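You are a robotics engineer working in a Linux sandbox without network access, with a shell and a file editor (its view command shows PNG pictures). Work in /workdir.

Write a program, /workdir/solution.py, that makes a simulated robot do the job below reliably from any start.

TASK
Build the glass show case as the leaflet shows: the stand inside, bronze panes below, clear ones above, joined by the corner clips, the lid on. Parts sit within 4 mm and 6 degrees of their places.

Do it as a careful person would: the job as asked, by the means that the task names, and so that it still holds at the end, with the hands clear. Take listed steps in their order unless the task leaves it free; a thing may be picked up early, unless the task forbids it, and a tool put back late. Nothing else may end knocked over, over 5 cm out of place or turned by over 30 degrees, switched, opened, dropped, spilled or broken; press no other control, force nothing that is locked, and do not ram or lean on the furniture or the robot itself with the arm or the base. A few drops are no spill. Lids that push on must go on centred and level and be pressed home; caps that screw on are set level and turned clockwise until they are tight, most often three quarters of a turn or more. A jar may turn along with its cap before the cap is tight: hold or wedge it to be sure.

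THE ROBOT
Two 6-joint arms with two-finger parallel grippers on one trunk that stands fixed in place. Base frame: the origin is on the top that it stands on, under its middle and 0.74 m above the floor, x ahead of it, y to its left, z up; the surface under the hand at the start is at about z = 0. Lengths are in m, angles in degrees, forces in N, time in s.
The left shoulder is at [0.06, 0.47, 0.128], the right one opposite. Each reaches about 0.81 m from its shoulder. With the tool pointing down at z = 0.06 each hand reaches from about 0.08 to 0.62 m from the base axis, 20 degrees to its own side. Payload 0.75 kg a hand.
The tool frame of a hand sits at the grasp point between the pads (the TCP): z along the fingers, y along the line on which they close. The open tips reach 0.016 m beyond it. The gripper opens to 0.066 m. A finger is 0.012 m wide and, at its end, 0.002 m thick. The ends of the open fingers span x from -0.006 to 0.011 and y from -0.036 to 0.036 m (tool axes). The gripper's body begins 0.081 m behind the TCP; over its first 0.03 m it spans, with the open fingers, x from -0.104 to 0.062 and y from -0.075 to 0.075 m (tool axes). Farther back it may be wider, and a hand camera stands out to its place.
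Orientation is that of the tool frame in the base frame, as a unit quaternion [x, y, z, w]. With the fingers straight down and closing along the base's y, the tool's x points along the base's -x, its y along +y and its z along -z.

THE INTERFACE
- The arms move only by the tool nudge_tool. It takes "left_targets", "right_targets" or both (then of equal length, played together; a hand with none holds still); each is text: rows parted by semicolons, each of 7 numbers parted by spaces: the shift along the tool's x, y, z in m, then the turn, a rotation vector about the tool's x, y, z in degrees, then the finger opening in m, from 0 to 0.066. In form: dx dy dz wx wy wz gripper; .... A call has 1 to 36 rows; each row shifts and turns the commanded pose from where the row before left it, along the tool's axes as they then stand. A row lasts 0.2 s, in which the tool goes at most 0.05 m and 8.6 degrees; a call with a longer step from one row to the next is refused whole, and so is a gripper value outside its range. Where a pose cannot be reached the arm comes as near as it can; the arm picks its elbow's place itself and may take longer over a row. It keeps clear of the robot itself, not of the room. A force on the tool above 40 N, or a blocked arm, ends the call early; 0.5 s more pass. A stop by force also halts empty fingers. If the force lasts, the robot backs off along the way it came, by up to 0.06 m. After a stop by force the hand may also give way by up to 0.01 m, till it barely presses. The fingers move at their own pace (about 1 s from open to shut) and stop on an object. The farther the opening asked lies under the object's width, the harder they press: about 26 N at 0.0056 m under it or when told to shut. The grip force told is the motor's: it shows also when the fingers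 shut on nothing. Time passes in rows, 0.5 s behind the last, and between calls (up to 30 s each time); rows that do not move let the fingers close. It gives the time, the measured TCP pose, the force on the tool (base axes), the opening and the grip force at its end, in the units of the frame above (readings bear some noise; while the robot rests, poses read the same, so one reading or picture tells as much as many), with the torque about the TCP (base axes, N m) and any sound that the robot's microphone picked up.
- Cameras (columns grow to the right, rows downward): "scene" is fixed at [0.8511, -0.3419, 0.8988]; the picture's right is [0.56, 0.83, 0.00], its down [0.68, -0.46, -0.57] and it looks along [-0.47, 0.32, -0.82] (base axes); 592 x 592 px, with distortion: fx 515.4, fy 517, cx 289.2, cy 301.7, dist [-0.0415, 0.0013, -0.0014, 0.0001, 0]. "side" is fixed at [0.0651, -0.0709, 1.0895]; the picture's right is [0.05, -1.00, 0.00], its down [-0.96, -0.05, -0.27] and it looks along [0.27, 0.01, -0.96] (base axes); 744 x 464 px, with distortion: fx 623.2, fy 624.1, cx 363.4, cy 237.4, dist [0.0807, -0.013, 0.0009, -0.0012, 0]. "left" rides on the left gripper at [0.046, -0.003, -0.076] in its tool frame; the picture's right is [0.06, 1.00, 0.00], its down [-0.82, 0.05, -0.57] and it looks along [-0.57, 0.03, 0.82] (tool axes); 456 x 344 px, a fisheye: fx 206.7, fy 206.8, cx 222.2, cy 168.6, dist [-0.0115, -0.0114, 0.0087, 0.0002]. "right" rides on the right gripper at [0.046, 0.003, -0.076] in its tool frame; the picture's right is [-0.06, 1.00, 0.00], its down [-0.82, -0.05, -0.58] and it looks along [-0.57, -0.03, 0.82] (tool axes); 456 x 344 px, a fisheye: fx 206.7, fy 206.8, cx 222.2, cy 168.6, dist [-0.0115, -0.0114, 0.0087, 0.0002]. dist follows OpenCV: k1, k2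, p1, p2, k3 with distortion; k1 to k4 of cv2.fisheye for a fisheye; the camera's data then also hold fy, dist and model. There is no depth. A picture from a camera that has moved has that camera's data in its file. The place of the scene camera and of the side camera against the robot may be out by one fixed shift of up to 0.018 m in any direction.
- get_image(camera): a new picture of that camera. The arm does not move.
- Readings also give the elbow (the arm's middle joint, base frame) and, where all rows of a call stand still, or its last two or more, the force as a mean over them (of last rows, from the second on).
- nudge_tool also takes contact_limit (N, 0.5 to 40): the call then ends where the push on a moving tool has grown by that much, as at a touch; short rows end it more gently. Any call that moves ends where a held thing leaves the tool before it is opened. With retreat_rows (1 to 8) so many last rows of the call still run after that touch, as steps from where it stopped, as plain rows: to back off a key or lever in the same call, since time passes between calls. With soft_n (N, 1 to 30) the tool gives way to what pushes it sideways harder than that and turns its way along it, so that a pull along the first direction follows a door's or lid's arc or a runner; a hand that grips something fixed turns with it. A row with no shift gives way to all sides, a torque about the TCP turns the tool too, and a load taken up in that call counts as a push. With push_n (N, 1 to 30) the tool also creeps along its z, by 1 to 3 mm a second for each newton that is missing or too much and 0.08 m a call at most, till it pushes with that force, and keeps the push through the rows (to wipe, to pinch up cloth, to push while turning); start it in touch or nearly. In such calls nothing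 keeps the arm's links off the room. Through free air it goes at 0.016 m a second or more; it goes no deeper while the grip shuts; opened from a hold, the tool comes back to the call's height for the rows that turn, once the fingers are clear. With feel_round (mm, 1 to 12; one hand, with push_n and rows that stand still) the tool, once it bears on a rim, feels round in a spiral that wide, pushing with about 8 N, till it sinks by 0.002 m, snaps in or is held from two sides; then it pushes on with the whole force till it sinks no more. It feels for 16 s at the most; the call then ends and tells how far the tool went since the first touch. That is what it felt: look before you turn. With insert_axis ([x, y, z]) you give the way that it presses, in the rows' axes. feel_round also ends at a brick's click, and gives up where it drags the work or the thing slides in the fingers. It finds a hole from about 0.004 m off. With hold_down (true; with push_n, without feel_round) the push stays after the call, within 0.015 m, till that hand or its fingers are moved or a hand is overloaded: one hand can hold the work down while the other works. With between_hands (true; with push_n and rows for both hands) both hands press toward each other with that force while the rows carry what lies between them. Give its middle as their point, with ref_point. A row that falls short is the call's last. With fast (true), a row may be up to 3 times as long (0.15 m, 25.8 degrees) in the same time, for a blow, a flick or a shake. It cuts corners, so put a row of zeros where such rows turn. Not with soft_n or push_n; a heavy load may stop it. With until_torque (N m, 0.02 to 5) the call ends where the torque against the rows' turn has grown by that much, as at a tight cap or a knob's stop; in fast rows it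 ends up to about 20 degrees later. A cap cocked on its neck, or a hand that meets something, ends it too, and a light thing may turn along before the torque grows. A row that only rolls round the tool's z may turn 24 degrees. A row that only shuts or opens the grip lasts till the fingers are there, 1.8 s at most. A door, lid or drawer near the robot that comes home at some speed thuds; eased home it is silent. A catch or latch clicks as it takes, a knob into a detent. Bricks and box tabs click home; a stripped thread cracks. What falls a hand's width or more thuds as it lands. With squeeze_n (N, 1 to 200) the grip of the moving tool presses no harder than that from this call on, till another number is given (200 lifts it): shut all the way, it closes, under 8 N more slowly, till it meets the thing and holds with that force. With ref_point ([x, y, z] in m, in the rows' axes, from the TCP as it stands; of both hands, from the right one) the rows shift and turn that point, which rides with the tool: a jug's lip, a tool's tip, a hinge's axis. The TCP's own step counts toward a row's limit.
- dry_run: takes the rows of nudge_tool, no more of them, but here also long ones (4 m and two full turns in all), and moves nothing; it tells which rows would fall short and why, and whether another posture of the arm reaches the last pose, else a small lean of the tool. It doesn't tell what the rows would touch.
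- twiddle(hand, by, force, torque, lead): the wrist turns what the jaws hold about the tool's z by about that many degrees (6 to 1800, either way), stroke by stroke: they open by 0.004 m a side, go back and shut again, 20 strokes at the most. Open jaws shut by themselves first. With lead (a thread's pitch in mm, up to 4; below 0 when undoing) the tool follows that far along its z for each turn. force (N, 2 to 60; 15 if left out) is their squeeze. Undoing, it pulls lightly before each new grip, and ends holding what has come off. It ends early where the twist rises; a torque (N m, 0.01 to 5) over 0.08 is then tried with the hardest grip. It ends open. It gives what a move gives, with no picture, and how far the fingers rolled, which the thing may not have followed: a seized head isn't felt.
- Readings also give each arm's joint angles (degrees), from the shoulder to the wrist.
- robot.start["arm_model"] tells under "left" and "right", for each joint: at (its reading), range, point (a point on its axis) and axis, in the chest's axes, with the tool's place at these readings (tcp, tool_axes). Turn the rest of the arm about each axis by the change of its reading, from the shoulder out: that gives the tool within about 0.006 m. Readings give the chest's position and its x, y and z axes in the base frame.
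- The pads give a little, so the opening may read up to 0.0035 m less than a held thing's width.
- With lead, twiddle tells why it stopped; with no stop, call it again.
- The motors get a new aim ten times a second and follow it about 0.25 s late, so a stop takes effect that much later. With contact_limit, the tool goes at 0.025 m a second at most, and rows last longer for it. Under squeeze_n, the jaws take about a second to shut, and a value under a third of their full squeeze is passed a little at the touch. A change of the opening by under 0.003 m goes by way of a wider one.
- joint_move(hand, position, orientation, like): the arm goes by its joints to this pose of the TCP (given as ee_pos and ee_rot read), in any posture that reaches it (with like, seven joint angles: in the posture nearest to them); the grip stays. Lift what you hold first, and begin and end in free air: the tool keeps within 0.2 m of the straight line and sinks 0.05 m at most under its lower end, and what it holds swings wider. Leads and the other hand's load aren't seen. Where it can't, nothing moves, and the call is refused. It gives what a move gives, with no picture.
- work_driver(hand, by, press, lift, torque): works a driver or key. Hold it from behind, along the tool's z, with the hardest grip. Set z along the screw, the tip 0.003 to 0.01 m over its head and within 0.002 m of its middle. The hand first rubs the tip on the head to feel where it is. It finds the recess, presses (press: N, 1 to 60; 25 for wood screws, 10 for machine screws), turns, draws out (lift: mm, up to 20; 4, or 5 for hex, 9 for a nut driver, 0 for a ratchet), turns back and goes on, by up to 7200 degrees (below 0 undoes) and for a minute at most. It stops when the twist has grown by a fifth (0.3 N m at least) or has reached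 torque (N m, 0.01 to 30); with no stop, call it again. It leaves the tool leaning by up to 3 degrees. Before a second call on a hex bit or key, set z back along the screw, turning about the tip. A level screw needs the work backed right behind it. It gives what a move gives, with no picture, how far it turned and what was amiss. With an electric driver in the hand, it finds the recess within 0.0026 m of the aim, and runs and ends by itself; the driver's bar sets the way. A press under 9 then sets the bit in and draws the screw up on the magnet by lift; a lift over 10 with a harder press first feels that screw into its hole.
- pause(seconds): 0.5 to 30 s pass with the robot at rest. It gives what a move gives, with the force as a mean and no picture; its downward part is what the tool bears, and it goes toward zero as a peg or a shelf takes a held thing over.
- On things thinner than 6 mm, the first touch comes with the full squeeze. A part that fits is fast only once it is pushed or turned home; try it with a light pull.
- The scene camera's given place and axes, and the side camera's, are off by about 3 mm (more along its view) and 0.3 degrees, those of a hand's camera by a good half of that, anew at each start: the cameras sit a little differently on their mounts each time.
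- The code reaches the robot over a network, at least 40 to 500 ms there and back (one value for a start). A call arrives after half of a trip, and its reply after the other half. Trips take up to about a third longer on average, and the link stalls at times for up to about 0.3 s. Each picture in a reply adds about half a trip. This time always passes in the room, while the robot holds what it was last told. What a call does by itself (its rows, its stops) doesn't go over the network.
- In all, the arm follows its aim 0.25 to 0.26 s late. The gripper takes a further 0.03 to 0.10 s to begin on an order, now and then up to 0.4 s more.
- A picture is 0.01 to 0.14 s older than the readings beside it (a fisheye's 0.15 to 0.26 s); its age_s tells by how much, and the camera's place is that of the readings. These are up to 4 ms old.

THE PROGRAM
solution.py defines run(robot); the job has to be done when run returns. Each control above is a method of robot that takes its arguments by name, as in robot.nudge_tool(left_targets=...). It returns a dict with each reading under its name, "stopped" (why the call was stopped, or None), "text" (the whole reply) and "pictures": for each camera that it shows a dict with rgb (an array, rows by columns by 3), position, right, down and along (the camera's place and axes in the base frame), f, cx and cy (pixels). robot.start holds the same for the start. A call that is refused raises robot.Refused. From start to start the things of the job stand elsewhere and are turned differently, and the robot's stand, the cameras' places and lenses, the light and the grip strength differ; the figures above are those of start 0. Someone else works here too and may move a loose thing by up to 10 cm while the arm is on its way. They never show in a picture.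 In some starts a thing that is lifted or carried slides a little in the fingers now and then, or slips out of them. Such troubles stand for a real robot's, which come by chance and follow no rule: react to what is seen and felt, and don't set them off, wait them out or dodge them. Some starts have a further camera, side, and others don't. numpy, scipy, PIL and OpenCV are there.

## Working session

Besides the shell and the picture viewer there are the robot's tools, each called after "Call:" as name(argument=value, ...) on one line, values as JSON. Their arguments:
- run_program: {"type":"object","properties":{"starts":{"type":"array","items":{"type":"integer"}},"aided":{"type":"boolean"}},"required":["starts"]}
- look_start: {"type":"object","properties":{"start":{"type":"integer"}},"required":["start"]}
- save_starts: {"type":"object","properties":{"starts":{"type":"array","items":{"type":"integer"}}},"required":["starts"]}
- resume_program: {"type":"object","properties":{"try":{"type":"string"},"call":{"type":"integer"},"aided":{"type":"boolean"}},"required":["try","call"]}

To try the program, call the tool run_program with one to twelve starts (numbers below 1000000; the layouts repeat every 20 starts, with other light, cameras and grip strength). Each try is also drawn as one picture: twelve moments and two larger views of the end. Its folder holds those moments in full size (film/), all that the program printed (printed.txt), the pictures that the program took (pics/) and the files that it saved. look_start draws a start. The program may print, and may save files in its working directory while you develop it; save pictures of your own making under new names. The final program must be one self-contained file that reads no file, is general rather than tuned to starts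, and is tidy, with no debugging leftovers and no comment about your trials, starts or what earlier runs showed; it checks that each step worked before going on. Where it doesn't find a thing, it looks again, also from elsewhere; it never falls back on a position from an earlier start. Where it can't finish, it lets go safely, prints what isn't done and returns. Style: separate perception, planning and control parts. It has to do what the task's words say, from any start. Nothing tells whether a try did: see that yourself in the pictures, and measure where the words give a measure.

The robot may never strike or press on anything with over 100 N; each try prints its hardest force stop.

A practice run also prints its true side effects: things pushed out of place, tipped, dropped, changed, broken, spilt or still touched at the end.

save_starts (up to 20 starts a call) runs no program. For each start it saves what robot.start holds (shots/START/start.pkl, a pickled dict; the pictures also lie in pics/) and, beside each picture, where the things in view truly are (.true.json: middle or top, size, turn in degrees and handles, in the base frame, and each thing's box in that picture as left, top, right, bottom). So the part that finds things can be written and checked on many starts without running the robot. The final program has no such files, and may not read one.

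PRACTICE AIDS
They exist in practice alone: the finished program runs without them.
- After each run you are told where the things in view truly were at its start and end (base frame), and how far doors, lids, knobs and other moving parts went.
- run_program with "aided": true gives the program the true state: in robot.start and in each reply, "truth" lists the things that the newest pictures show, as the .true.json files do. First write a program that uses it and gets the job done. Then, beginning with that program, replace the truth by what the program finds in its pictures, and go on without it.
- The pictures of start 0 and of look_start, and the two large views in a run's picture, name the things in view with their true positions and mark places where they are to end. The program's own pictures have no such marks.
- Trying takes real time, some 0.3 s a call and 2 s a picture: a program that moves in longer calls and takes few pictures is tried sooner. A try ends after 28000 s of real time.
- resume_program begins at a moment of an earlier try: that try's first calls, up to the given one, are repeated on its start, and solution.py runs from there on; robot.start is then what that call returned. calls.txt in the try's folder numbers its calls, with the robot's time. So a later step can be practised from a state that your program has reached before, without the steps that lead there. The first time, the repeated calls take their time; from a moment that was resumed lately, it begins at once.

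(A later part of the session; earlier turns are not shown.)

Call:
run_program(starts=[560,561,562,564,565,566,568,569,570,572,574,577], aided=true)

```text
start 560: the program ran to its end; ended at 1085 s after 398 calls; force stops 0; side effects: none; picture: runs/029_start560/film.png
truly, at the start (base frame, m): display stand middle [0.546, 0.351, 0.019], turned 83.0 degrees; case lid middle [0.364, -0.406, 0.037], turned -104.0 degrees; bronze pane middle [0.31, 0.175, 0.07], turned -90.0 degrees; clear pane middle [0.31, -0.175, 0.07], turned -90.0 degrees; corner clip middle [0.347, 0.368, 0.031], turned 16.0 degrees; bronze pane middle [0.352, 0.175, 0.07], turned -90.0 degrees; clear pane middle [0.352, -0.175, 0.07], turned -90.0 degrees; corner clip middle [0.307, 0.288, 0.031], turned 73.0 degrees; bronze pane middle [0.394, 0.175, 0.07], turned -90.0 degrees; clear pane middle [0.394, -0.175, 0.07], turned -90.0 degrees; corner clip middle [0.425, 0.382, 0.031], turned 103.0 degrees; bronze pane middle [0.436, 0.175, 0.07], turned -90.0 degrees; clear pane middle [0.436, -0.175, 0.07], turned -90.0 degrees; corner clip middle [0.389, 0.308, 0.031], turned -12.0 degrees; case plinth middle [0.305, 0.0, 0.029], turned -90.0 degrees; show case job board middle [0.335, 0.0, 0.016], turned -90.0 degrees
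truly, at the end (base frame, m): display stand middle [0.305, -0.001, 0.061], turned 29.0 degrees; case lid middle [0.364, -0.406, 0.037], turned -104.0 degrees; bronze pane middle [0.304, -0.062, 0.082], turned 0.0 degrees; clear pane middle [0.31, -0.175, 0.07], turned -90.0 degrees; corner clip middle [0.347, 0.368, 0.031], turned 16.0 degrees; bronze pane middle [0.305, 0.06, 0.082], turned 0.0 degrees; clear pane middle [0.352, -0.175, 0.07], turned -90.0 degrees; corner clip middle [0.307, 0.288, 0.031], turned 73.0 degrees; bronze pane middle [0.244, 0.0, 0.082], turned -71.0 degrees; clear pane middle [0.394, -0.175, 0.07], turned -90.0 degrees; corner clip middle [0.425, 0.382, 0.031], turned 103.0 degrees; bronze pane middle [0.366, 0.0, 0.082], turned -90.0 degrees; clear pane middle [0.436, -0.175, 0.07], turned -90.0 degrees; corner clip middle [0.389, 0.308, 0.031], turned -12.0 degrees; show case leaflet middle [0.61, -0.33, 0.133], turned -90.0 degrees
44 DROPPLAN ('bronze pane', (1, 2), 'clip')
111 DROPPED bronze pane row 8
Setback: the bronze pane slipped out of the left hand.
125 PANESEARCH 6 none
138 PANESEARCH 6 none
151 PANESEARCH 6 none
163 PANESEARCH 6 none
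175 PANESEARCH 6 none
187 PANESEARCH 6 none
199 PANESEARCH 6 0.62 at 92.2 124.6 75.6 tilt 51 err -0.8 0.6 1.6 truetilt 129
199 NO SALVAGE
238 NO SALVAGE
Setback: something is in the way of the left hand.
255 PANESEARCH 6 0.67 at 135.6 174.1 68.9 tilt 6 err -0.4 -0.9 -1.1 truetilt 5
255 SCOOP right cost 1.5 pad 104.7 89.2 93.4 slant 15 grip 18.0 0.0 94.0
263 SALVAGED
264 DROPPED bronze pane row 14
Setback: the bronze pane slipped out of the right hand.
279 PANESEARCH 6 none
291 PANESEARCH 6 none
304 PANESEARCH 6 none
316 PANESEARCH 6 0.55 at 60.9 84.7 67.8 tilt 23 err 0.9 1.7 1.8 truetilt 90
316 SCOOP left cost 1.9 pad 77.2 73.9 99.9 slant 30 grip 18.0 0.0 94.0
324 SALVAGED
Giving up: dev stop.
Not built in: 4 x clip, 4 x clear pane, 1 x lid.
calls 398 real 1903 in calls 1417

start 561: the program ran to its end; ended at 1019 s after 440 calls; force stops 0; side effects: none; picture: runs/029_start561/film.png
truly, at the start (base frame, m): display stand middle [0.382, 0.41, 0.019], turned -172.0 degrees; case lid middle [0.307, -0.423, 0.037], turned -4.0 degrees; bronze pane middle [0.26, 0.125, 0.07], turned -90.0 degrees; clear pane middle [0.26, -0.225, 0.07], turned -90.0 degrees; corner clip middle [0.182, 0.337, 0.031], turned 101.0 degrees; bronze pane middle [0.302, 0.125, 0.07], turned -90.0 degrees; clear pane middle [0.302, -0.225, 0.07], turned -90.0 degrees; corner clip middle [0.229, 0.251, 0.031], turned -44.0 degrees; bronze pane middle [0.344, 0.125, 0.07], turned -90.0 degrees; clear pane middle [0.344, -0.225, 0.07], turned -90.0 degrees; corner clip middle [0.339, 0.407, 0.014], turned 151.0 degrees; bronze pane middle [0.386, 0.125, 0.07], turned -90.0 degrees; clear pane middle [0.386, -0.225, 0.07], turned -90.0 degrees; corner clip middle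 [0.335, 0.245, 0.031], turned -180.0 degrees; case plinth middle [0.255, -0.05, 0.029], turned -90.0 degrees; show case job board middle [0.285, -0.05, 0.016], turned -90.0 degrees
truly, at the end (base frame, m): display stand middle [0.256, -0.05, 0.061], turned 91.0 degrees; case lid middle [0.307, -0.423, 0.037], turned -4.0 degrees; bronze pane middle [0.256, -0.111, 0.082], turned -180.0 degrees; clear pane middle [0.26, -0.225, 0.07], turned -90.0 degrees; corner clip middle [0.308, 0.003, 0.138], turned 0.0 degrees; bronze pane middle [0.316, -0.05, 0.082], turned -90.0 degrees; clear pane middle [0.302, -0.225, 0.07], turned -90.0 degrees; corner clip middle [0.23, 0.069, 0.035], turned -158.0 degrees; bronze pane middle [0.256, 0.011, 0.082], turned -180.0 degrees; clear pane middle [0.344, -0.225, 0.07], turned -90.0 degrees; corner clip middle [0.203, -0.102, 0.138], turned 180.0 degrees; bronze pane middle [0.194, -0.05, 0.082], turned -90.0 degrees; clear pane middle [0.386, -0.225, 0.07], turned -90.0 degrees; corner clip middle [0.203, 0.002, 0.138], turned 90.0 degrees; show case leaflet middle [0.56, -0.38, 0.133], turned -90.0 degrees; case plinth middle [0.255, -0.05, 0.029], turned -90.0 degrees
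28 DROPPLAN ('clip', (0, 3), 'clear pane')
182 DROPPED clip row 24
Setback: the clip slipped out of the left hand.
Setback: the clip is not where it was.
Setback: the clip is not where it was.
Setback: there is no way to move the clip.
Setback: there is no way to move the clip.
Setback: there is no way to move the clip.
Setback: there is no way to move the clip.
Setback: there is no way to move the clip.
Setback: there is no way to move the clip.
Setback: there is no way to move the clip.
Setback: there is no way to move the clip.
Setback: there is no way to move the clip.
Setback: there is no way to move the clip.
Setback: there is no way to move the clip.
Giving up: too many steps have failed.
Not built in: 1 x clip, 4 x clear pane, 1 x lid.
calls 440 real 1752 in calls 1354

start 562: the program ran to its end; ended at 1144 s after 514 calls; force stops 0; side effects: none; picture: runs/029_start562/film.png
truly, at the start (base frame, m): display stand middle [0.499, 0.326, 0.049], turned -139.0 degrees; case lid middle [0.325, -0.379, 0.037], turned 57.0 degrees; bronze pane middle [0.31, 0.175, 0.07], turned -90.0 degrees; clear pane middle [0.31, -0.175, 0.07], turned -90.0 degrees; corner clip middle [0.309, 0.406, 0.031], turned 150.0 degrees; bronze pane middle [0.352, 0.175, 0.07], turned -90.0 degrees; clear pane middle [0.352, -0.175, 0.07], turned -90.0 degrees; corner clip middle [0.29, 0.303, 0.031], turned 177.0 degrees; bronze pane middle [0.394, 0.175, 0.07], turned -90.0 degrees; clear pane middle [0.394, -0.175, 0.07], turned -90.0 degrees; corner clip middle [0.393, 0.444, 0.008], turned 158.0 degrees; bronze pane middle [0.436, 0.175, 0.07], turned -90.0 degrees; clear pane middle [0.436, -0.175, 0.07], turned -90.0 degrees; corner clip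 middle [0.404, 0.357, 0.031], turned -133.0 degrees; case plinth middle [0.305, 0.0, 0.029], turned -90.0 degrees; show case job board middle [0.335, 0.0, 0.016], turned -90.0 degrees
truly, at the end (base frame, m): display stand middle [0.305, 0.0, 0.061], turned -154.0 degrees; case lid middle [0.325, -0.379, 0.037], turned 57.0 degrees; bronze pane middle [0.366, 0.0, 0.082], turned -90.0 degrees; clear pane middle [0.31, -0.175, 0.07], turned -90.0 degrees; corner clip middle [0.252, 0.052, 0.138], turned 91.0 degrees; bronze pane middle [0.244, 0.0, 0.082], turned 90.0 degrees; clear pane middle [0.352, -0.175, 0.07], turned -90.0 degrees; corner clip middle [0.358, -0.052, 0.138], turned -90.0 degrees; bronze pane middle [0.304, 0.061, 0.082], turned -180.0 degrees; clear pane middle [0.394, -0.175, 0.07], turned -90.0 degrees; corner clip middle [0.253, -0.052, 0.138], turned -180.0 degrees; bronze pane middle [0.306, -0.061, 0.082], turned 0.0 degrees; clear pane middle [0.436, -0.175, 0.07], turned -90.0 degrees; corner clip middle [0.357, 0.053, 0.138], turned 0.0 degrees; show case leaflet middle [0.61, -0.33, 0.133], turned -90.0 degrees
28 DROPPLAN ('clip', (0, 3), 'clear pane')
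60   slide 20.0
Setback: the bronze pane lay badly in the fingers.
79 PANESEARCH 6 0.55 at 4.8 177.6 69.0 tilt 0 err -0.2 -0.4 -1.0 truetilt 0
Setback: the bronze pane slipped out of the left hand.
136 PANESEARCH 6 0.62 at 46.6 174.9 69.7 tilt 0 err -0.4 -0.1 -0.3 truetilt 0
302 DROPPED clip row 17
Setback: the clip slipped out of the left hand.
434 DROPPED clip row 17
Setback: the clip slipped out of the left hand.
Setback: the left arm: stopped in row 24 (left hand): the held thing left the tool; the commanded pose is now the measured one.
Giving up: dev stop.
Not built in: 4 x clear pane, 1 x lid.
calls 514 real 1989 in calls 1636

start 564: the program ran to its end; ended at 1206 s after 545 calls; force stops 0; side effects: none; picture: runs/029_start564/film.png
truly, at the start (base frame, m): display stand middle [0.443, 0.265, 0.049], turned 168.0 degrees; case lid middle [0.29, -0.473, 0.036], turned -127.0 degrees; bronze pane middle [0.26, 0.125, 0.07], turned -90.0 degrees; clear pane middle [0.26, -0.225, 0.07], turned -90.0 degrees; corner clip middle [0.318, 0.4, 0.016], turned -166.0 degrees; bronze pane middle [0.302, 0.125, 0.07], turned -90.0 degrees; clear pane middle [0.302, -0.225, 0.07], turned -90.0 degrees; corner clip middle [0.229, 0.248, 0.031], turned -92.0 degrees; bronze pane middle [0.344, 0.125, 0.07], turned -90.0 degrees; clear pane middle [0.344, -0.225, 0.07], turned -90.0 degrees; corner clip middle [0.335, 0.339, 0.031], turned 29.0 degrees; bronze pane middle [0.386, 0.125, 0.07], turned -90.0 degrees; clear pane middle [0.386, -0.225, 0.07], turned -90.0 degrees; corner clip middle [0.34, 0.235, 0.031], turned -44.0 degrees; case plinth middle [0.255, -0.05, 0.029], turned -90.0 degrees; show case job board middle [0.285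, -0.05, 0.016], turned -90.0 degrees
truly, at the end (base frame, m): display stand middle [0.256, -0.05, 0.061], turned -117.0 degrees; case lid middle [0.29, -0.473, 0.036], turned -127.0 degrees; bronze pane middle [0.255, -0.111, 0.082], turned -180.0 degrees; clear pane middle [0.317, -0.049, 0.193], turned 0.0 degrees; corner clip middle [0.202, 0.003, 0.137], turned 90.0 degrees; bronze pane middle [0.317, -0.049, 0.082], turned -90.0 degrees; clear pane middle [0.255, 0.012, 0.193], turned -180.0 degrees; corner clip middle [0.203, -0.102, 0.137], turned -179.0 degrees; bronze pane middle [0.255, 0.011, 0.082], turned -180.0 degrees; clear pane middle [0.194, -0.05, 0.193], turned 1.0 degrees; corner clip middle [0.308, -0.102, 0.137], turned -90.0 degrees; bronze pane middle [0.194, -0.049, 0.082], turned -90.0 degrees; clear pane middle [0.255, -0.111, 0.193], turned -180.0 degrees; corner clip middle [0.308, 0.003, 0.137], turned 0.0 degrees; show case leaflet middle [0.561, -0.398, 0.133], turned -90.0 degrees; case plinth middle [0.255, -0.05, 0.029], turned -90.0 degrees
28 DROPPLAN ('clear pane', (0, 3), 'lid')
320 DROPPED clear pane row 13
Setback: the clear pane slipped out of the right hand.
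334 PANESEARCH 6 0.66 at -25.5 -97.7 61.1 tilt 37 err -0.5 0.3 1.1 truetilt 37
334 NO SALVAGE
387 SCOOP right cost 1.7 pad -67.6 -102.6 64.1 slant 15 grip 0.0 0.0 99.0
394 SALVAGED
Setback: the clear pane has slid in the fingers.
474 DROPPED clear pane row 17
Setback: the clear pane slipped out of the right hand.
488 PANESEARCH 6 0.62 at 31.7 -160.0 33.4 tilt 89 err -0.3 -1.0 -0.6 truetilt 90
488 DRAG right 2 -23.1 9.6
Setback: the clear pane had to be slid to where it can be taken.
506 PANESEARCH 6 0.61 at 25.5 -156.4 33.9 tilt 89 err 0.5 0.6 -0.1 truetilt 90
506 SCOOP right cost 3.1 pad -15.4 -127.1 45.0 slant 30 grip -36.0 0.0 99.0
515 SALVAGED
Giving up: dev stop.
Not built in: 1 x lid.
calls 545 real 2376 in calls 1944

start 565: the program ran to its end; ended at 1364 s after 565 calls; force stops 0; side effects: none; picture: runs/029_start565/film.png
truly, at the start (base frame, m): display stand middle [0.463, 0.333, 0.049], turned 15.0 degrees; case lid middle [0.327, -0.413, 0.037], turned 145.0 degrees; bronze pane middle [0.31, 0.125, 0.07], turned -90.0 degrees; clear pane middle [0.31, -0.225, 0.07], turned -90.0 degrees; corner clip middle [0.242, 0.296, 0.031], turned -112.0 degrees; bronze pane middle [0.352, 0.125, 0.07], turned -90.0 degrees; clear pane middle [0.352, -0.225, 0.07], turned -90.0 degrees; corner clip middle [0.223, 0.229, 0.031], turned -81.0 degrees; bronze pane middle [0.394, 0.125, 0.07], turned -90.0 degrees; clear pane middle [0.394, -0.225, 0.07], turned -90.0 degrees; corner clip middle [0.33, 0.372, 0.031], turned -167.0 degrees; bronze pane middle [0.436, 0.125, 0.07], turned -90.0 degrees; clear pane middle [0.436, -0.225, 0.07], turned -90.0 degrees; corner clip middle [0.376, 0.265, 0.031], turned 75.0 degrees; case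 plinth middle [0.305, -0.05, 0.029], turned -90.0 degrees; show case job board middle [0.335, -0.05, 0.016], turned -90.0 degrees
truly, at the end (base frame, m): display stand middle [0.306, -0.05, 0.061], turned 1.0 degrees; case lid middle [0.327, -0.413, 0.037], turned 145.0 degrees; bronze pane middle [0.306, -0.111, 0.082], turned 180.0 degrees; clear pane middle [0.305, -0.111, 0.193], turned 90.0 degrees; corner clip middle [0.253, 0.002, 0.137], turned 90.0 degrees; bronze pane middle [0.366, -0.05, 0.082], turned -90.0 degrees; clear pane middle [0.244, -0.05, 0.193], turned 90.0 degrees; corner clip middle [0.358, 0.003, 0.137], turned 0.0 degrees; bronze pane middle [0.305, 0.011, 0.082], turned -180.0 degrees; clear pane middle [0.306, 0.011, 0.193], turned -180.0 degrees; corner clip middle [0.253, -0.103, 0.137], turned 180.0 degrees; bronze pane middle [0.244, -0.05, 0.082], turned -90.0 degrees; clear pane middle [0.367, -0.05, 0.193], turned -180.0 degrees; corner clip middle [0.358, -0.103, 0.137], turned -90.0 degrees; show case leaflet middle [0.61, -0.38, 0.133], turned -90.0 degrees; case plinth middle [0.305, -0.05, 0.029], turned -90.0 degrees
Setback: the stand is not where it was.
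38 DROPPLAN ('clear pane', (0, 3), 'lid')
327   slide 20.0
Setback: the clear pane lay badly in the fingers.
344 PANESEARCH 6 0.67 at 4.9 -177.0 69.5 tilt 0 err -0.1 1.0 -0.5 truetilt 0
355 DROPPED clear pane row 15
Setback: the clear pane slipped out of the right hand.
369 PANESEARCH 6 0.50 at 27.1 -150.1 75.3 tilt 25 err -0.9 -0.1 -0.7 truetilt 91
369 SCOOP right cost 1.9 pad 38.9 -115.2 111.9 slant 15 grip 36.0 0.0 94.0
375 SALVAGED
Setback: the fingers missed the clear pane.
414 PANESEARCH 6 none
426 PANESEARCH 6 0.57 at 71.5 -129.5 86.5 tilt 29 err -0.5 -0.5 0.5 truetilt 30
426 SCOOP right cost 2.2 pad 84.4 -98.9 122.3 slant 30 grip 36.0 0.0 94.0
433 SALVAGED
497 DROPPED clear pane row 10
Setback: the clear pane slipped out of the right hand.
511 PANESEARCH 6 none
519   slide 10.0
Setback: the clear pane lay badly in the fingers.
536 PANESEARCH 6 0.53 at 84.4 -157.7 70.7 tilt 5 err -0.6 0.3 0.7 truetilt 90
Giving up: dev stop.
Not built in: 1 x lid.
calls 565 real 2820 in calls 2328

start 566: the program ran to its end; ended at 838 s after 432 calls; force stops 0; side effects: none; picture: runs/029_start566/film.png
truly, at the start (base frame, m): display stand middle [0.43, 0.455, 0.019], turned 178.0 degrees; case lid middle [0.335, -0.414, 0.037], turned -177.0 degrees; bronze pane middle [0.31, 0.175, 0.07], turned -90.0 degrees; clear pane middle [0.31, -0.175, 0.07], turned -90.0 degrees; corner clip middle [0.263, 0.402, 0.031], turned -24.0 degrees; bronze pane middle [0.352, 0.175, 0.07], turned -90.0 degrees; clear pane middle [0.352, -0.175, 0.07], turned -90.0 degrees; corner clip middle [0.267, 0.343, 0.031], turned -167.0 degrees; bronze pane middle [0.394, 0.175, 0.07], turned -90.0 degrees; clear pane middle [0.394, -0.175, 0.07], turned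 -90.0 degrees; corner clip middle [0.333, 0.419, 0.031], turned -50.0 degrees; bronze pane middle [0.436, 0.175, 0.07], turned -90.0 degrees; clear pane middle [0.436, -0.175, 0.07], turned -90.0 degrees; corner clip middle [0.334, 0.331, 0.031], turned -52.0 degrees; case plinth middle [0.305, 0.0, 0.029], turned -90.0 degrees; show case job board middle [0.335, 0.0, 0.016], turned -90.0 degrees
truly, at the end (base frame, m): display stand middle [0.305, 0.0, 0.061], turned 66.0 degrees; case lid middle [0.335, -0.414, 0.037], turned -177.0 degrees; bronze pane middle [0.305, -0.061, 0.082], turned 0.0 degrees; clear pane middle [0.31, -0.175, 0.07], turned -90.0 degrees; corner clip middle [0.253, -0.052, 0.138], turned -179.0 degrees; bronze pane middle [0.305, 0.061, 0.082], turned -180.0 degrees; clear pane middle [0.352, -0.175, 0.07], turned -90.0 degrees; corner clip middle [0.253, 0.052, 0.138], turned 91.0 degrees; bronze pane middle [0.366, 0.0, 0.082], turned -90.0 degrees; clear pane middle [0.394, -0.175, 0.07], turned -90.0 degrees; corner clip middle [0.595, -0.061, 0.008], turned -6.0 degrees; bronze pane middle [0.244, 0.0, 0.082], turned 90.0 degrees; clear pane middle [0.436, -0.175, 0.07], turned -90.0 degrees; corner clip middle [0.357, 0.053, 0.138], turned 0.0 degrees; show case leaflet middle [0.61, -0.33, 0.133], turned -90.0 degrees
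28 DROPPLAN ('clip', (0, 3), 'clear pane')
197 DROPPED clip row 16
Setback: the clip slipped out of the left hand.
295 DROPPED clip row 15
Setback: the clip slipped out of the left hand.
Setback: there is no way to move the clip.
Setback: there is no way to move the clip.
Setback: there is no way to move the clip.
Setback: there is no way to move the clip.
Setback: there is no way to move the clip.
Setback: there is no way to move the clip.
Setback: there is no way to move the clip.
Setback: there is no way to move the clip.
Setback: there is no way to move the clip.
Setback: there is no way to move the clip.
Setback: there is no way to move the clip.
Setback: there is no way to move the clip.
Giving up: too many steps have failed.
Not built in: 1 x clip, 4 x clear pane, 1 x lid.
calls 432 real 1587 in calls 1199

start 568: the program ran to its end; ended at 854 s after 314 calls; force stops 0; side effects: none; picture: runs/029_start568/film.png
truly, at the start (base frame, m): display stand middle [0.445, 0.239, 0.049], turned -21.0 degrees; case lid middle [0.342, -0.467, 0.037], turned -144.0 degrees; bronze pane middle [0.26, 0.125, 0.07], turned -90.0 degrees; clear pane middle [0.26, -0.225, 0.07], turned -90.0 degrees; corner clip middle [0.223, 0.323, 0.031], turned 51.0 degrees; bronze pane middle [0.302, 0.125, 0.07], turned -90.0 degrees; clear pane middle [0.302, -0.225, 0.07], turned -90.0 degrees; corner clip middle [0.266, 0.254, 0.031], turned 100.0 degrees; bronze pane middle [0.344, 0.125, 0.07], turned -90.0 degrees; clear pane middle [0.344, -0.225, 0.07], turned -90.0 degrees; corner clip middle [0.294, 0.412, 0.008], turned -169.0 degrees; bronze pane middle [0.386, 0.125, 0.07], turned -90.0 degrees; clear pane middle [0.386, -0.225, 0.07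], turned -90.0 degrees; corner clip middle [0.345, 0.29, 0.031], turned -28.0 degrees; show case leaflet middle [0.56, -0.38, 0.133], turned -90.0 degrees; case plinth middle [0.255, -0.05, 0.029], turned -90.0 degrees
truly, at the end (base frame, m): display stand middle [0.255, -0.051, 0.061], turned 54.0 degrees; case lid middle [0.342, -0.467, 0.037], turned -144.0 degrees; bronze pane middle [0.256, -0.112, 0.082], turned -180.0 degrees; clear pane middle [0.26, -0.225, 0.07], turned -90.0 degrees; corner clip middle [0.223, 0.323, 0.031], turned 51.0 degrees; bronze pane middle [0.194, -0.051, 0.082], turned -90.0 degrees; clear pane middle [0.302, -0.225, 0.07], turned -90.0 degrees; corner clip middle [0.266, 0.254, 0.031], turned 100.0 degrees; bronze pane middle [0.421, -0.023, 0.018], turned -89.0 degrees; clear pane middle [0.344, -0.225, 0.07], turned -90.0 degrees; corner clip middle [0.294, 0.412, 0.008], turned -169.0 degrees; bronze pane middle [0.255, 0.01, 0.082], turned -173.0 degrees; clear pane middle [0.386, -0.225, 0.07], turned -90.0 degrees; corner clip middle [0.345, 0.29, 0.031], turned -28.0 degrees; show case leaflet middle [0.56, -0.38, 0.133], turned -90.0 degrees; case plinth middle [0.255, -0.051, 0.029], turned -90.0 degrees
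28 DROPPLAN ('bronze pane', (1, 2), 'clip')
85 DROPPED bronze pane row 17
Setback: the bronze pane slipped out of the left hand.
100 PANESEARCH 6 0.65 at 323.7 237.1 56.5 tilt 0 err 0.7 -0.9 1.5 truetilt 90
100 SCOOP left cost 1.1 pad 323.8 236.5 96.0 slant 0 grip 0.0 0.0 94.0
108 SALVAGED
142 DROPPED bronze pane row 8
Setback: the bronze pane slipped out of the left hand.
159 PANESEARCH 6 0.66 at 148.5 46.6 22.5 tilt 84 err -0.5 1.6 -0.5 truetilt 97
159 DRAG left 2 20.0 0.0
Setback: the bronze pane had to be slid to where it can be taken.
176 PANESEARCH 6 0.67 at 154.2 42.9 17.3 tilt 89 err 0.2 -0.1 -0.7 truetilt 90
176 DRAG right 2 14.1 -14.1
Setback: the bronze pane had to be slid to where it can be taken.
193 PANESEARCH 6 0.70 at 155.3 40.9 17.4 tilt 89 err 0.3 -0.1 -0.6 truetilt 90
193 DRAG right 2 14.1 -14.1
Setback: the bronze pane had to be slid to where it can be taken.
209 PANESEARCH 6 0.72 at 155.5 41.2 17.5 tilt 89 err 0.5 0.2 -0.5 truetilt 90
209 DRAG right 2 14.1 -14.1
Setback: the bronze pane had to be slid to where it can be taken.
225 PANESEARCH 6 0.71 at 156.5 40.0 17.7 tilt 89 err 0.5 -0.0 -0.3 truetilt 90
225 DRAG right 2 14.1 -14.1
Setback: the bronze pane had to be slid to where it can be taken.
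242 PANESEARCH 6 0.78 at 158.0 38.4 17.7 tilt 89 err 1.0 -0.6 -0.3 truetilt 90
242 DRAG right 2 10.6 -10.6
Setback: the bronze pane had to be slid to where it can be taken.
258 PANESEARCH 6 0.78 at 161.4 36.3 17.7 tilt 89 err 0.4 -0.7 -0.3 truetilt 90
258 DRAG right 2 9.6 -23.1
Setback: the bronze pane had to be slid to where it can be taken.
274 PANESEARCH 6 0.55 at 165.7 26.9 18.6 tilt 90 err -0.3 -0.1 0.6 truetilt 90
274 NO SALVAGE
311 NO SALVAGE
Giving up: a bronze pane lies where the fingers cannot take it.
Not built in: 1 x bronze pane, 4 x clip, 4 x clear pane, 1 x lid.
calls 314 real 1638 in calls 1038

start 569: the program ran to its end; ended at 961 s after 463 calls; force stops 0; side effects: none; picture: runs/029_start569/film.png
truly, at the start (base frame, m): display stand middle [0.387, 0.254, 0.049], turned 132.0 degrees; case lid middle [0.298, -0.485, 0.034], turned 1.0 degrees; bronze pane middle [0.26, 0.125, 0.07], turned -90.0 degrees; clear pane middle [0.26, -0.225, 0.07], turned -90.0 degrees; corner clip middle [0.242, 0.396, 0.016], turned 174.0 degrees; bronze pane middle [0.302, 0.125, 0.07], turned -90.0 degrees; clear pane middle [0.302, -0.225, 0.07], turned -90.0 degrees; corner clip middle [0.196, 0.269, 0.031], turned 113.0 degrees; bronze pane middle [0.344, 0.125, 0.07], turned -90.0 degrees; clear pane middle [0.344, -0.225, 0.07], turned -90.0 degrees; corner clip middle [0.303, 0.39, 0.016], turned -145.0 degrees; bronze pane middle [0.386, 0.125, 0.07], turned -90.0 degrees; clear pane middle [0.386, -0.225, 0.07], turned -90.0 degrees; corner clip middle [0.316, 0.264, 0.031], turned -144.0 degrees; case plinth middle [0.255, -0.05, 0.029], turned -90.0 degrees; show case job board middle [0.285, -0.05, 0.016], turned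 -90.0 degrees
truly, at the end (base frame, m): display stand middle [0.256, -0.05, 0.061], turned 131.0 degrees; case lid middle [0.283, -0.579, 0.022], turned 0.0 degrees; bronze pane middle [0.255, -0.111, 0.082], turned -180.0 degrees; clear pane middle [0.26, -0.225, 0.07], turned -90.0 degrees; corner clip middle [0.203, -0.102, 0.138], turned -90.0 degrees; bronze pane middle [0.194, -0.05, 0.082], turned -90.0 degrees; clear pane middle [0.302, -0.225, 0.07], turned -90.0 degrees; corner clip middle [0.307, 0.002, 0.138], turned 0.0 degrees; bronze pane middle [0.316, -0.05, 0.082], turned 90.0 degrees; clear pane middle [0.344, -0.225, 0.07], turned -90.0 degrees; corner clip middle [0.203, 0.002, 0.138], turned 90.0 degrees; bronze pane middle [0.255, 0.011, 0.082], turned 0.0 degrees; clear pane middle [0.386, -0.225, 0.07], turned -90.0 degrees; corner clip middle [0.307, -0.102, 0.138], turned -90.0 degrees; show case leaflet middle [0.56, -0.38, 0.133], turned -90.0 degrees; case plinth middle [0.255, -0.05, 0.029], turned -90.0 degrees
28 DROPPLAN ('clip', (0, 3), 'clear pane')
196 DROPPED clip row 3
Setback: the clip slipped out of the left hand.
312 DROPPED clip row 14
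Setback: the clip slipped out of the left hand.
Setback: the clip lay badly in the fingers.
Setback: the clip lay badly in the fingers.
Setback: there is no way to move the clip.
Giving up: dev stop.
Not built in: 4 x clear pane, 1 x lid.
calls 463 real 1743 in calls 1402

start 570: the program ran to its end; ended at 712 s after 298 calls; force stops 0; side effects: none; picture: runs/029_start570/film.png
truly, at the start (base frame, m): display stand middle [0.404, 0.319, 0.049], turned 61.0 degrees; case lid middle [0.31, -0.426, 0.037], turned 129.0 degrees; bronze pane middle [0.26, 0.125, 0.07], turned -90.0 degrees; clear pane middle [0.26, -0.225, 0.07], turned -90.0 degrees; corner clip middle [0.206, 0.407, 0.014], turned 24.0 degrees; bronze pane middle [0.302, 0.125, 0.07], turned -90.0 degrees; clear pane middle [0.302, -0.225, 0.07], turned -90.0 degrees; corner clip middle [0.243, 0.293, 0.031], turned 100.0 degrees; bronze pane middle [0.344, 0.125, 0.07], turned -90.0 degrees; clear pane middle [0.344, -0.225, 0.07], turned -90.0 degrees; corner clip middle [0.375, 0.403, 0.016], turned 120.0 degrees; bronze pane middle [0.386, 0.125, 0.07], turned -90.0 degrees; clear pane middle [0.386, -0.225, 0.07], turned -90.0 degrees; corner clip middle [0.324, 0.269, 0.031], turned 102.0 degrees; case plinth middle [0.255, -0.05, 0.029], turned -90.0 degrees; show case leaflet middle [0.56, -0.38, 0.133], turned -90.0 degrees
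truly, at the end (base frame, m): display stand middle [0.255, -0.051, 0.061], turned 17.0 degrees; case lid middle [0.31, -0.426, 0.037], turned 129.0 degrees; bronze pane middle [0.255, -0.111, 0.082], turned -180.0 degrees; clear pane middle [0.26, -0.225, 0.07], turned -90.0 degrees; corner clip middle [0.206, 0.407, 0.014], turned 24.0 degrees; bronze pane middle [0.194, -0.05, 0.082], turned -180.0 degrees; clear pane middle [0.302, -0.225, 0.07], turned -90.0 degrees; corner clip middle [0.243, 0.293, 0.031], turned 100.0 degrees; bronze pane middle [0.316, -0.05, 0.082], turned -90.0 degrees; clear pane middle [0.344, -0.225, 0.07], turned -90.0 degrees; corner clip middle [0.375, 0.403, 0.016], turned 120.0 degrees; bronze pane middle [0.255, 0.011, 0.082], turned 0.0 degrees; clear pane middle [0.386, -0.225, 0.07], turned -90.0 degrees; corner clip middle [0.324, 0.269, 0.031], turned 102.0 degrees; show case leaflet middle [0.56, -0.38, 0.133], turned -90.0 degrees; case plinth middle [0.255, -0.05, 0.029], turned -90.0 degrees
28 DROPPLAN ('bronze pane', (1, 2), 'clip')
85   slide 25.0
Setback: the bronze pane lay badly in the fingers.
101 PANESEARCH 6 0.56 at 88.4 176.4 69.9 tilt 0 err 0.4 0.4 -0.1 truetilt 0
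111 DROPPED bronze pane row 6
Setback: the bronze pane slipped out of the left hand.
125 PANESEARCH 6 0.68 at -70.9 142.0 32.6 tilt 74 err 0.1 0.0 0.6 truetilt 90
125 DRAG left 2 -24.7 -24.7
Setback: the bronze pane had to be slid to where it can be taken.
142 PANESEARCH 6 0.74 at -87.3 118.2 34.4 tilt 72 err -0.3 0.2 0.4 truetilt 90
142 SCOOP right cost 5.2 pad -108.5 78.1 52.9 slant 40 grip -36.0 0.0 99.0
150 SALVAGED
Setback: there is no way to move the bronze pane.
214 DROPPED bronze pane row 8
Setback: the bronze pane slipped out of the left hand.
231 PANESEARCH 6 0.52 at 79.4 36.1 96.2 tilt 0 err -0.6 0.1 -1.8 truetilt 0
231 SCOOP right cost 1.1 pad 78.9 18.2 135.7 slant 0 grip -18.0 0.0 94.0
240 SALVAGED
Giving up: dev stop.
Not built in: 4 x clip, 4 x clear pane, 1 x lid.
calls 298 real 1303 in calls 959

start 572: the program ran to its end; ended at 685 s after 284 calls; force stops 0; side effects: none; picture: runs/029_start572/film.png
truly, at the start (base frame, m): display stand middle [0.535, 0.374, 0.034], turned -126.0 degrees; case lid middle [0.382, -0.412, 0.037], turned 113.0 degrees; bronze pane middle [0.31, 0.175, 0.07], turned -90.0 degrees; clear pane middle [0.31, -0.175, 0.07], turned -90.0 degrees; corner clip middle [0.315, 0.4, 0.031], turned 103.0 degrees; bronze pane middle [0.352, 0.175, 0.07], turned -90.0 degrees; clear pane middle [0.352, -0.175, 0.07], turned -90.0 degrees; corner clip middle [0.291, 0.3, 0.031], turned 137.0 degrees; bronze pane middle [0.394, 0.175, 0.07], turned -90.0 degrees; clear pane middle [0.394, -0.175, 0.07], turned -90.0 degrees; corner clip middle [0.364, 0.415, 0.031], turned 15.0 degrees; bronze pane middle [0.436, 0.175, 0.07], turned -90.0 degrees; clear pane middle [0.436, -0.175, 0.07], turned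 -90.0 degrees; corner clip middle [0.385, 0.295, 0.031], turned -180.0 degrees; case plinth middle [0.305, 0.0, 0.029], turned -90.0 degrees; show case job board middle [0.335, 0.0, 0.016], turned -90.0 degrees
truly, at the end (base frame, m): display stand middle [0.304, 0.0, 0.061], turned -66.0 degrees; case lid middle [0.382, -0.412, 0.037], turned 113.0 degrees; bronze pane middle [0.304, 0.062, 0.082], turned -90.0 degrees; clear pane middle [0.31, -0.175, 0.07], turned -90.0 degrees; corner clip middle [0.315, 0.4, 0.031], turned 103.0 degrees; bronze pane middle [0.304, -0.06, 0.082], turned 0.0 degrees; clear pane middle [0.352, -0.175, 0.07], turned -90.0 degrees; corner clip middle [0.291, 0.301, 0.031], turned 137.0 degrees; bronze pane middle [0.366, 0.0, 0.082], turned -90.0 degrees; clear pane middle [0.394, -0.175, 0.07], turned -90.0 degrees; corner clip middle [0.364, 0.415, 0.031], turned 15.0 degrees; bronze pane middle [0.244, 0.001, 0.082], turned 180.0 degrees; clear pane middle [0.436, -0.175, 0.07], turned -90.0 degrees; corner clip middle [0.385, 0.295, 0.031], turned -180.0 degrees; show case leaflet middle [0.61, -0.33, 0.133], turned -90.0 degrees
28 DROPPLAN ('bronze pane', (0, 3), 'clip')
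59 DROPPED bronze pane row 16
Setback: the bronze pane slipped out of the left hand.
73 PANESEARCH 6 0.84 at -150.7 249.5 14.4 tilt 80 err 0.3 0.5 -0.6 truetilt 93
73 DRAG left 3 45.7 0.0
Setback: the bronze pane had to be slid to where it can be taken.
90 PANESEARCH 6 0.79 at -109.4 245.1 18.2 tilt 90 err 0.6 1.1 0.2 truetilt 90
90 SCOOP left cost 2.7 pad -143.1 235.2 29.4 slant 30 grip 0.0 0.0 99.0
97 SALVAGED
231 DROPPED bronze pane row 6
Setback: the bronze pane slipped out of the left hand.
245 PANESEARCH 6 0.79 at 170.7 129.0 26.7 tilt 72 err 0.7 -0.0 0.7 truetilt 107
245 SCOOP right cost 3.9 pad 161.3 102.6 42.2 slant 40 grip 0.0 0.0 99.0
252 SALVAGED
Setback: the bronze pane has slid in the fingers.
Giving up: dev stop.
Not built in: 4 x clip, 4 x clear pane, 1 x lid.
calls 284 real 1288 in calls 974

start 574: the program ran to its end; ended at 1631 s after 574 calls; force stops 0; side effects: none; picture: runs/029_start574/film.png
truly, at the start (base frame, m): display stand middle [0.465, 0.348, 0.049], turned -154.0 degrees; case lid middle [0.347, -0.443, 0.037], turned 176.0 degrees; bronze pane middle [0.31, 0.125, 0.07], turned -90.0 degrees; clear pane middle [0.31, -0.225, 0.07], turned -90.0 degrees; corner clip middle [0.355, 0.322, 0.031], turned 176.0 degrees; bronze pane middle [0.352, 0.125, 0.07], turned -90.0 degrees; clear pane middle [0.352, -0.225, 0.07], turned -90.0 degrees; corner clip middle [0.293, 0.271, 0.031], turned -34.0 degrees; bronze pane middle [0.394, 0.125, 0.07], turned -90.0 degrees; clear pane middle [0.394, -0.225, 0.07], turned -90.0 degrees; corner clip middle [0.396, 0.372, 0.031], turned -137.0 degrees; bronze pane middle [0.436, 0.125, 0.07], turned -90.0 degrees; clear pane middle [0.436, -0.225, 0.07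], turned -90.0 degrees; corner clip middle [0.408, 0.243, 0.031], turned 157.0 degrees; case plinth middle [0.305, -0.05, 0.029], turned -90.0 degrees; show case leaflet middle [0.61, -0.38, 0.133], turned -90.0 degrees
truly, at the end (base frame, m): display stand middle [0.305, -0.051, 0.061], turned 175.0 degrees; case lid middle [0.347, -0.443, 0.037], turned 176.0 degrees; bronze pane middle [0.305, -0.111, 0.082], turned -180.0 degrees; clear pane middle [0.305, 0.011, 0.193], turned -180.0 degrees; corner clip middle [0.357, 0.002, 0.138], turned 0.0 degrees; bronze pane middle [0.366, -0.05, 0.082], turned -90.0 degrees; clear pane middle [0.348, -0.225, 0.07], turned -90.0 degrees; corner clip middle [0.252, 0.002, 0.138], turned 90.0 degrees; bronze pane middle [0.305, 0.011, 0.082], turned 0.0 degrees; clear pane middle [0.372, -0.165, 0.081], turned -109.0 degrees; corner clip middle [0.357, -0.102, 0.138], turned -89.0 degrees; bronze pane middle [0.244, -0.05, 0.082], turned -90.0 degrees; clear pane middle [0.436, -0.225, 0.07], turned -90.0 degrees; corner clip middle [0.253, -0.102, 0.138], turned -180.0 degrees; show case leaflet middle [0.61, -0.38, 0.133], turned -90.0 degrees; case plinth middle [0.305, -0.05, 0.029], turned -90.0 degrees
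28 DROPPLAN ('clear pane', (1, 2), 'lid')
329 DROPPED clear pane row 6
Setback: the clear pane slipped out of the right hand.
344 PANESEARCH 6 none
356 PANESEARCH 6 none
368 PANESEARCH 6 none
380 PANESEARCH 6 none
392 PANESEARCH 6 none
404 PANESEARCH 6 none
416 PANESEARCH 6 none
428 PANESEARCH 6 none
440 PANESEARCH 6 none
452 PANESEARCH 6 none
464 PANESEARCH 6 none
476 PANESEARCH 6 none
488 PANESEARCH 6 none
500 PANESEARCH 6 none
512 PANESEARCH 6 none
524 PANESEARCH 6 none
536 PANESEARCH 6 none
548 PANESEARCH 6 none
560 PANESEARCH 6 none
572 PANESEARCH 6 none
Giving up: a clear pane cannot be found.
Not built in: 3 x clear pane, 1 x lid.
calls 574 real 3170 in calls 2567

start 577: the program ran to its end; ended at 881 s after 441 calls; force stops 0; side effects: none; picture: runs/029_start577/film.png
truly, at the start (base frame, m): display stand middle [0.428, 0.26, 0.049], turned -84.0 degrees; case lid middle [0.342, -0.484, 0.035], turned -116.0 degrees; bronze pane middle [0.26, 0.125, 0.07], turned -90.0 degrees; clear pane middle [0.26, -0.225, 0.07], turned -90.0 degrees; corner clip middle [0.273, 0.356, 0.031], turned -56.0 degrees; bronze pane middle [0.302, 0.125, 0.07], turned -90.0 degrees; clear pane middle [0.302, -0.225, 0.07], turned -90.0 degrees; corner clip middle [0.277, 0.243, 0.031], turned -134.0 degrees; bronze pane middle [0.344, 0.125, 0.07], turned -90.0 degrees; clear pane middle [0.344, -0.225, 0.07], turned -90.0 degrees; corner clip middle [0.36, 0.402, 0.016], turned 52.0 degrees; bronze pane middle [0.386, 0.125, 0.07], turned -90.0 degrees; clear pane middle [0.386, -0.225, 0.07], turned -90.0 degrees; corner clip middle [0.335, 0.245, 0.031], turned -180.0 degrees; case plinth middle [0.255, -0.05, 0.029], turned -90.0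 degrees; show case job board middle [0.285, -0.05, 0.016], turned -90.0 degrees
truly, at the end (base frame, m): display stand middle [0.255, -0.05, 0.061], turned -10.0 degrees; case lid middle [0.342, -0.484, 0.035], turned -116.0 degrees; bronze pane middle [0.255, -0.111, 0.082], turned -180.0 degrees; clear pane middle [0.317, -0.048, 0.193], turned -90.0 degrees; corner clip middle [0.203, -0.103, 0.138], turned 180.0 degrees; bronze pane middle [0.255, 0.012, 0.082], turned -180.0 degrees; clear pane middle [0.255, 0.013, 0.193], turned 180.0 degrees; corner clip middle [0.202, 0.004, 0.138], turned 90.0 degrees; bronze pane middle [0.194, -0.05, 0.082], turned -90.0 degrees; clear pane middle [0.432, -0.131, 0.024], turned -149.0 degrees; corner clip middle [0.308, 0.004, 0.137], turned 0.0 degrees; bronze pane middle [0.316, -0.05, 0.082], turned -90.0 degrees; clear pane middle [0.255, -0.111, 0.193], turned -180.0 degrees; corner clip middle [0.308, -0.103, 0.137], turned -90.0 degrees; show case leaflet middle [0.561, -0.382, 0.133], turned -90.0 degrees; case plinth middle [0.255, -0.05, 0.029], turned -90.0 degrees
28 DROPPLAN ('clear pane', (1, 2), 'lid')
322   slide 5.0
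324   slide 5.0
Setback: the clear pane lay badly in the fingers.
341 PANESEARCH 6 0.70 at 88.9 -171.0 71.6 tilt 0 err -0.1 -0.0 1.6 truetilt 0
350 DROPPED clear pane row 3
Setback: the clear pane slipped out of the right hand.
364 PANESEARCH 6 0.75 at 131.0 -170.9 71.0 tilt 0 err 0.0 0.1 1.0 truetilt 0
398 DROPPED clear pane row 10
Setback: the clear pane slipped out of the right hand.
412 PANESEARCH 6 none
Giving up: dev stop.
Not built in: 1 x lid.
calls 441 real 1664 in calls 1319
```

```bash
cd /workdir; grep -v "judged\|moved" runs/029_start577/trace.txt | sed -n '/^398 DROPPED/,/^415/p' | cut -c1-170 | head -24; grep -v "judged\|moved\|meas " runs/029_start561/trace.txt | sed -n '/DROPPED/,$p' | grep -v "survey\|hold\|lined\|stroked\|watcher\|ENTER\|true_up\|let_go\|insert" | cut -c1-150 | head -40; grep "judged" runs/029_start561/trace.txt | awk '$4>0.42' | tail -12;  grep "judged" runs/029_start566/trace.txt | awk '$4>0.42' | tail -4; sed -n '/^class Fit/,$p' src/30_tracker.py
```

```text
398 DROPPED clear pane row 10
399 TROUBLE the clear pane slipped out of the right hand
399 recover
400 search
412    meas clear pane sup 0.27 n 152 d 0.5 -3.8 -0.3 2.3 0.2 -1.1
412    meas clear pane sup 0.43 n 111 d 2.6 1.1 0.8 0.2 0.1 -0.6
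412    meas clear pane sup 0.02 n 134 d -1.2 -0.0 -0.0 0.6 -0.0 -0.1
412    meas clear pane sup 0.15 n 184 d -0.0 -0.4 0.0 2.7 0.0 -0.4
412    meas clear pane sup 0.11 n 125 d 0.9 0.1 -0.5 -2.3 0.0 -0.3
412    meas clear pane sup 0.06 n 132 d 0.2 -0.8 0.0 5.1 -0.0 0.1
412    meas clear pane sup 0.08 n 65 d -0.0 0.5 0.0 0.7 -0.0 -0.2
412    meas clear pane sup 0.10 n 81 d 0.0 -0.1 -0.0 -1.6 -0.0 0.2
412    meas clear pane sup 0.08 n 73 d -0.1 -0.3 -0.0 3.4 0.0 0.1
412    meas clear pane sup 0.32 n 242 d 5.2 -0.0 -0.5 -0.2 -2.0 -5.7
412    meas clear pane sup 0.35 n 224 d -0.7 3.2 2.1 3.5 0.6 0.2
412    meas clear pane sup 0.35 n 218 d 0.5 -2.2 2.7 -2.6 2.4 -2.2
412    meas clear pane sup 0.32 n 224 d 6.7 -6.4 3.0 -6.8 -6.0 -5.0
412    meas clear pane sup 0.23 n 149 d 0.0 0.4 2.6 -0.0 0.8 -1.7
412    meas clear pane sup 0.30 n 169 d 0.3 1.2 -3.5 2.2 1.5 0.1
412    meas clear pane sup 0.20 n 131 d 1.0 2.9 -5.3 0.0 -1.0 -1.1
412    meas clear pane sup 0.18 n 99 d 1.3 0.0 -0.7 0.1 -0.7 -4.6
412    meas clear pane sup 0.29 n 261 d -2.6 -0.6 1.3 -0.3 3.6 -4.0
412    meas clear pane sup 0.39 n 203 d 2.2 0.4 0.9 -4.5 1.4 -7.0
412    meas clear pane sup 0.29 n 144 d -2.9 2.2 -2.5 -0.1 0.8 -1.1
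182 DROPPED clip row 24
183 TROUBLE the clip slipped out of the left hand
183 recover
186 search
194 FETCH clip left from 70.9 286.3 31.1 rest 0 lean 0 t 731
200 DELIVER left to -61.0 61.0 138.0 final cost 0.2 lean 0
222 CHECKED clip -0.5 -0.9 -0.2 -0.2 -0.1 0.5
222 FETCH clip left from -83.3 394.5 30.7 rest 0 lean 15 t 817
228 DELIVER left to 61.0 61.0 138.0 final cost 0.3 lean 15
250 CHECKED clip 0.2 0.2 0.1 0.3 -0.3 0.4
250 FETCH clip left from 80.4 450.0 23.5 rest 2 lean 36 t 902
257 DELIVER left to 74.7 348.5 30.5 regrip cost 2.5 lean 54
266 FETCH clip left from 75.5 347.2 30.5 rest 0 lean 30 t 954
268 TROUBLE the clip is not where it was
268 recover
269 search
277 FETCH clip left from -35.3 113.6 20.9 rest 1 lean 30 t 1001
279 TROUBLE the clip is not where it was
279 recover
280 search
288 FETCH clip left from 92.5 360.8 36.3 rest 3 lean 45 t 1042
297 DELIVER left to 88.9 369.0 30.5 regrip cost 2.8 lean 45
307 FETCH clip left from 90.5 368.7 30.5 rest 0 lean 30 t 1110
314 DELIVER left to -61.0 -61.0 138.0 final cost 0.6 lean 30
334 CHECKED clip -0.0 0.2 -0.0 -0.9 0.3 -0.5
334 TROUBLE there is no way to move the clip
334 recover
334 search
342 TROUBLE there is no way to move the clip
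342 recover
342 search
350 TROUBLE there is no way to move the clip
350 recover
350 search
364 TROUBLE there is no way to move the clip
364 recover
364 search
372 TROUBLE there is no way to move the clip
372 recover
372 search
402    judged clip 0.46 -22.1 111.9 38.1
416    judged clip 0.51 -33.0 112.2 21.3
416    judged clip 0.52 -25.2 117.7 36.0
416    judged clip 0.46 -15.0 117.9 21.1
416    judged clip 0.51 -17.6 119.9 38.6
416    judged clip 0.47 -22.6 108.7 21.2
424    judged clip 0.48 -31.3 114.3 21.0
424    judged clip 0.43 -24.2 110.8 35.4
432    judged clip 0.46 -35.1 113.3 20.8
438    judged clip 0.53 -33.8 113.1 20.9
438    judged clip 0.43 -28.2 121.7 21.1
438    judged clip 0.50 -26.7 121.1 38.6
430    judged clip 0.75 290.2 -60.6 20.8
430    judged clip 0.48 294.8 -58.0 5.7
430    judged clip 0.44 280.4 -71.7 23.5
430    judged clip 0.44 275.4 -62.7 23.5
class Fit:
    """Finds the parameters x (a priori standard normal) for which shapes lie on the edges in pictures.

    layout(x) lists sightings: a shape in a view, the poses of camera and shape, and by how many pixels blur swells
    the shape. hiders(x) is the body that may hide marks.
    """

    CLUTTER = 0.15
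    TRUST = 0.3

    def __init__(self, layout, size, hiders, reaches=(8, 3), tries=1500):
        self.x = np.zeros(size)
        for index, reach in enumerate(reaches):
            body = hiders(self.x)
            self.probes = [Probe(*sighting, body, reach) for sighting in layout(self.x)]
            self.offsets, self.strengths, self.weights = (
                np.concatenate([getattr(probe, name) for probe in self.probes])
                for name in ("offsets", "strengths", "weights"))
            self.slopes = np.stack([
                np.concatenate([probe.travel(*sighting[2:]) for probe, sighting in zip(self.probes, layout(self.x + step))]) / 0.01
                for step in 0.01 * np.eye(size)], 1)
            widths = [w for w in (8.0, 4.0, 2.5) if w < reach / 3] + [1.5, 1.1, 0.8, 0.7, 0.7]
            seeds = self.seeds(tries, reach, widths[0]) if index == 0 and tries else np.zeros((1, size))
            step = self.climb(seeds, widths)
            self.misses = self.offsets - (self.slopes @ step)[:, None]
            self.x = self.x + step
        self.covariance = np.linalg.inv(self.information + np.eye(size))

    def seeds(self, tries, reach, width):
        """The most promising of many steps drawn from the prior."""
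        grid = np.arange(-reach - 4, reach + 5)
        table = (self.strengths[..., None] * np.exp(-0.5 * ((self.offsets[..., None] - grid) / width) ** 2)).sum(1)
        table = (self.weights[:, None] * np.log(self.CLUTTER + np.minimum(table, 1))).astype(np.float32)
        random = np.random.default_rng(0)
        steps = random.normal(size=(tries, len(self.x))) * random.uniform(0.3, 1.4, (tries, 1))
        steps[0] = 0
        some = slice(None, None, len(table) // 400 + 1)
        cells = np.clip(np.rint(steps @ self.slopes[some].T).astype(int) - grid[0], 0, len(grid) - 1)
        scores = table[some][np.arange(cells.shape[1]), cells].sum(1)
        return steps[np.r_[0, np.argsort(-scores)[:11]]]

    def climb(self, steps, widths):
        """Improves each step while narrowing what counts as a hit; gives the best one."""
        for width in np.repeat(widths, 2):
            misses = self.offsets - (steps @ self.slopes.T)[..., None]
            hits = self.strengths * np.exp(-0.5 * (misses / width) ** 2)
            total = hits.sum(-1)
            scores = self.TRUST * np.log(self.CLUTTER + np.minimum(total, 1)) @ self.weights
            scores -= 0.5 * ((self.x + steps) ** 2).sum(1)
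            share = self.TRUST * self.weights / (self.CLUTTER + total) / width ** 2
            information = (self.slopes.T * (share * total)[:, None]) @ self.slopes
            pull = (share * (hits * misses).sum(-1)) @ self.slopes - self.x - steps
            steps = steps + np.linalg.solve(information + np.eye(len(self.x)), pull[..., None])[..., 0]
        best = scores.argmax()
        self.information, self.score = information[best], scores[best]
        return steps[best]

    def support(self, chosen=None):
        """The share of the chosen probes' marks that lie on an edge, and the number of these marks."""
        ends = np.cumsum([len(probe.points) for probe in self.probes])
        owner = np.searchsorted(ends, np.arange(ends[-1]), side="right")
        taken = self.weights * (1 if chosen is None else np.isin(owner, chosen))
        hit = (self.strengths * np.exp(-0.5 * (self.misses / 0.9) ** 2)).max(1, initial=0)
        return (taken @ hit) / (taken.sum() + 1e-9), taken.sum()
```

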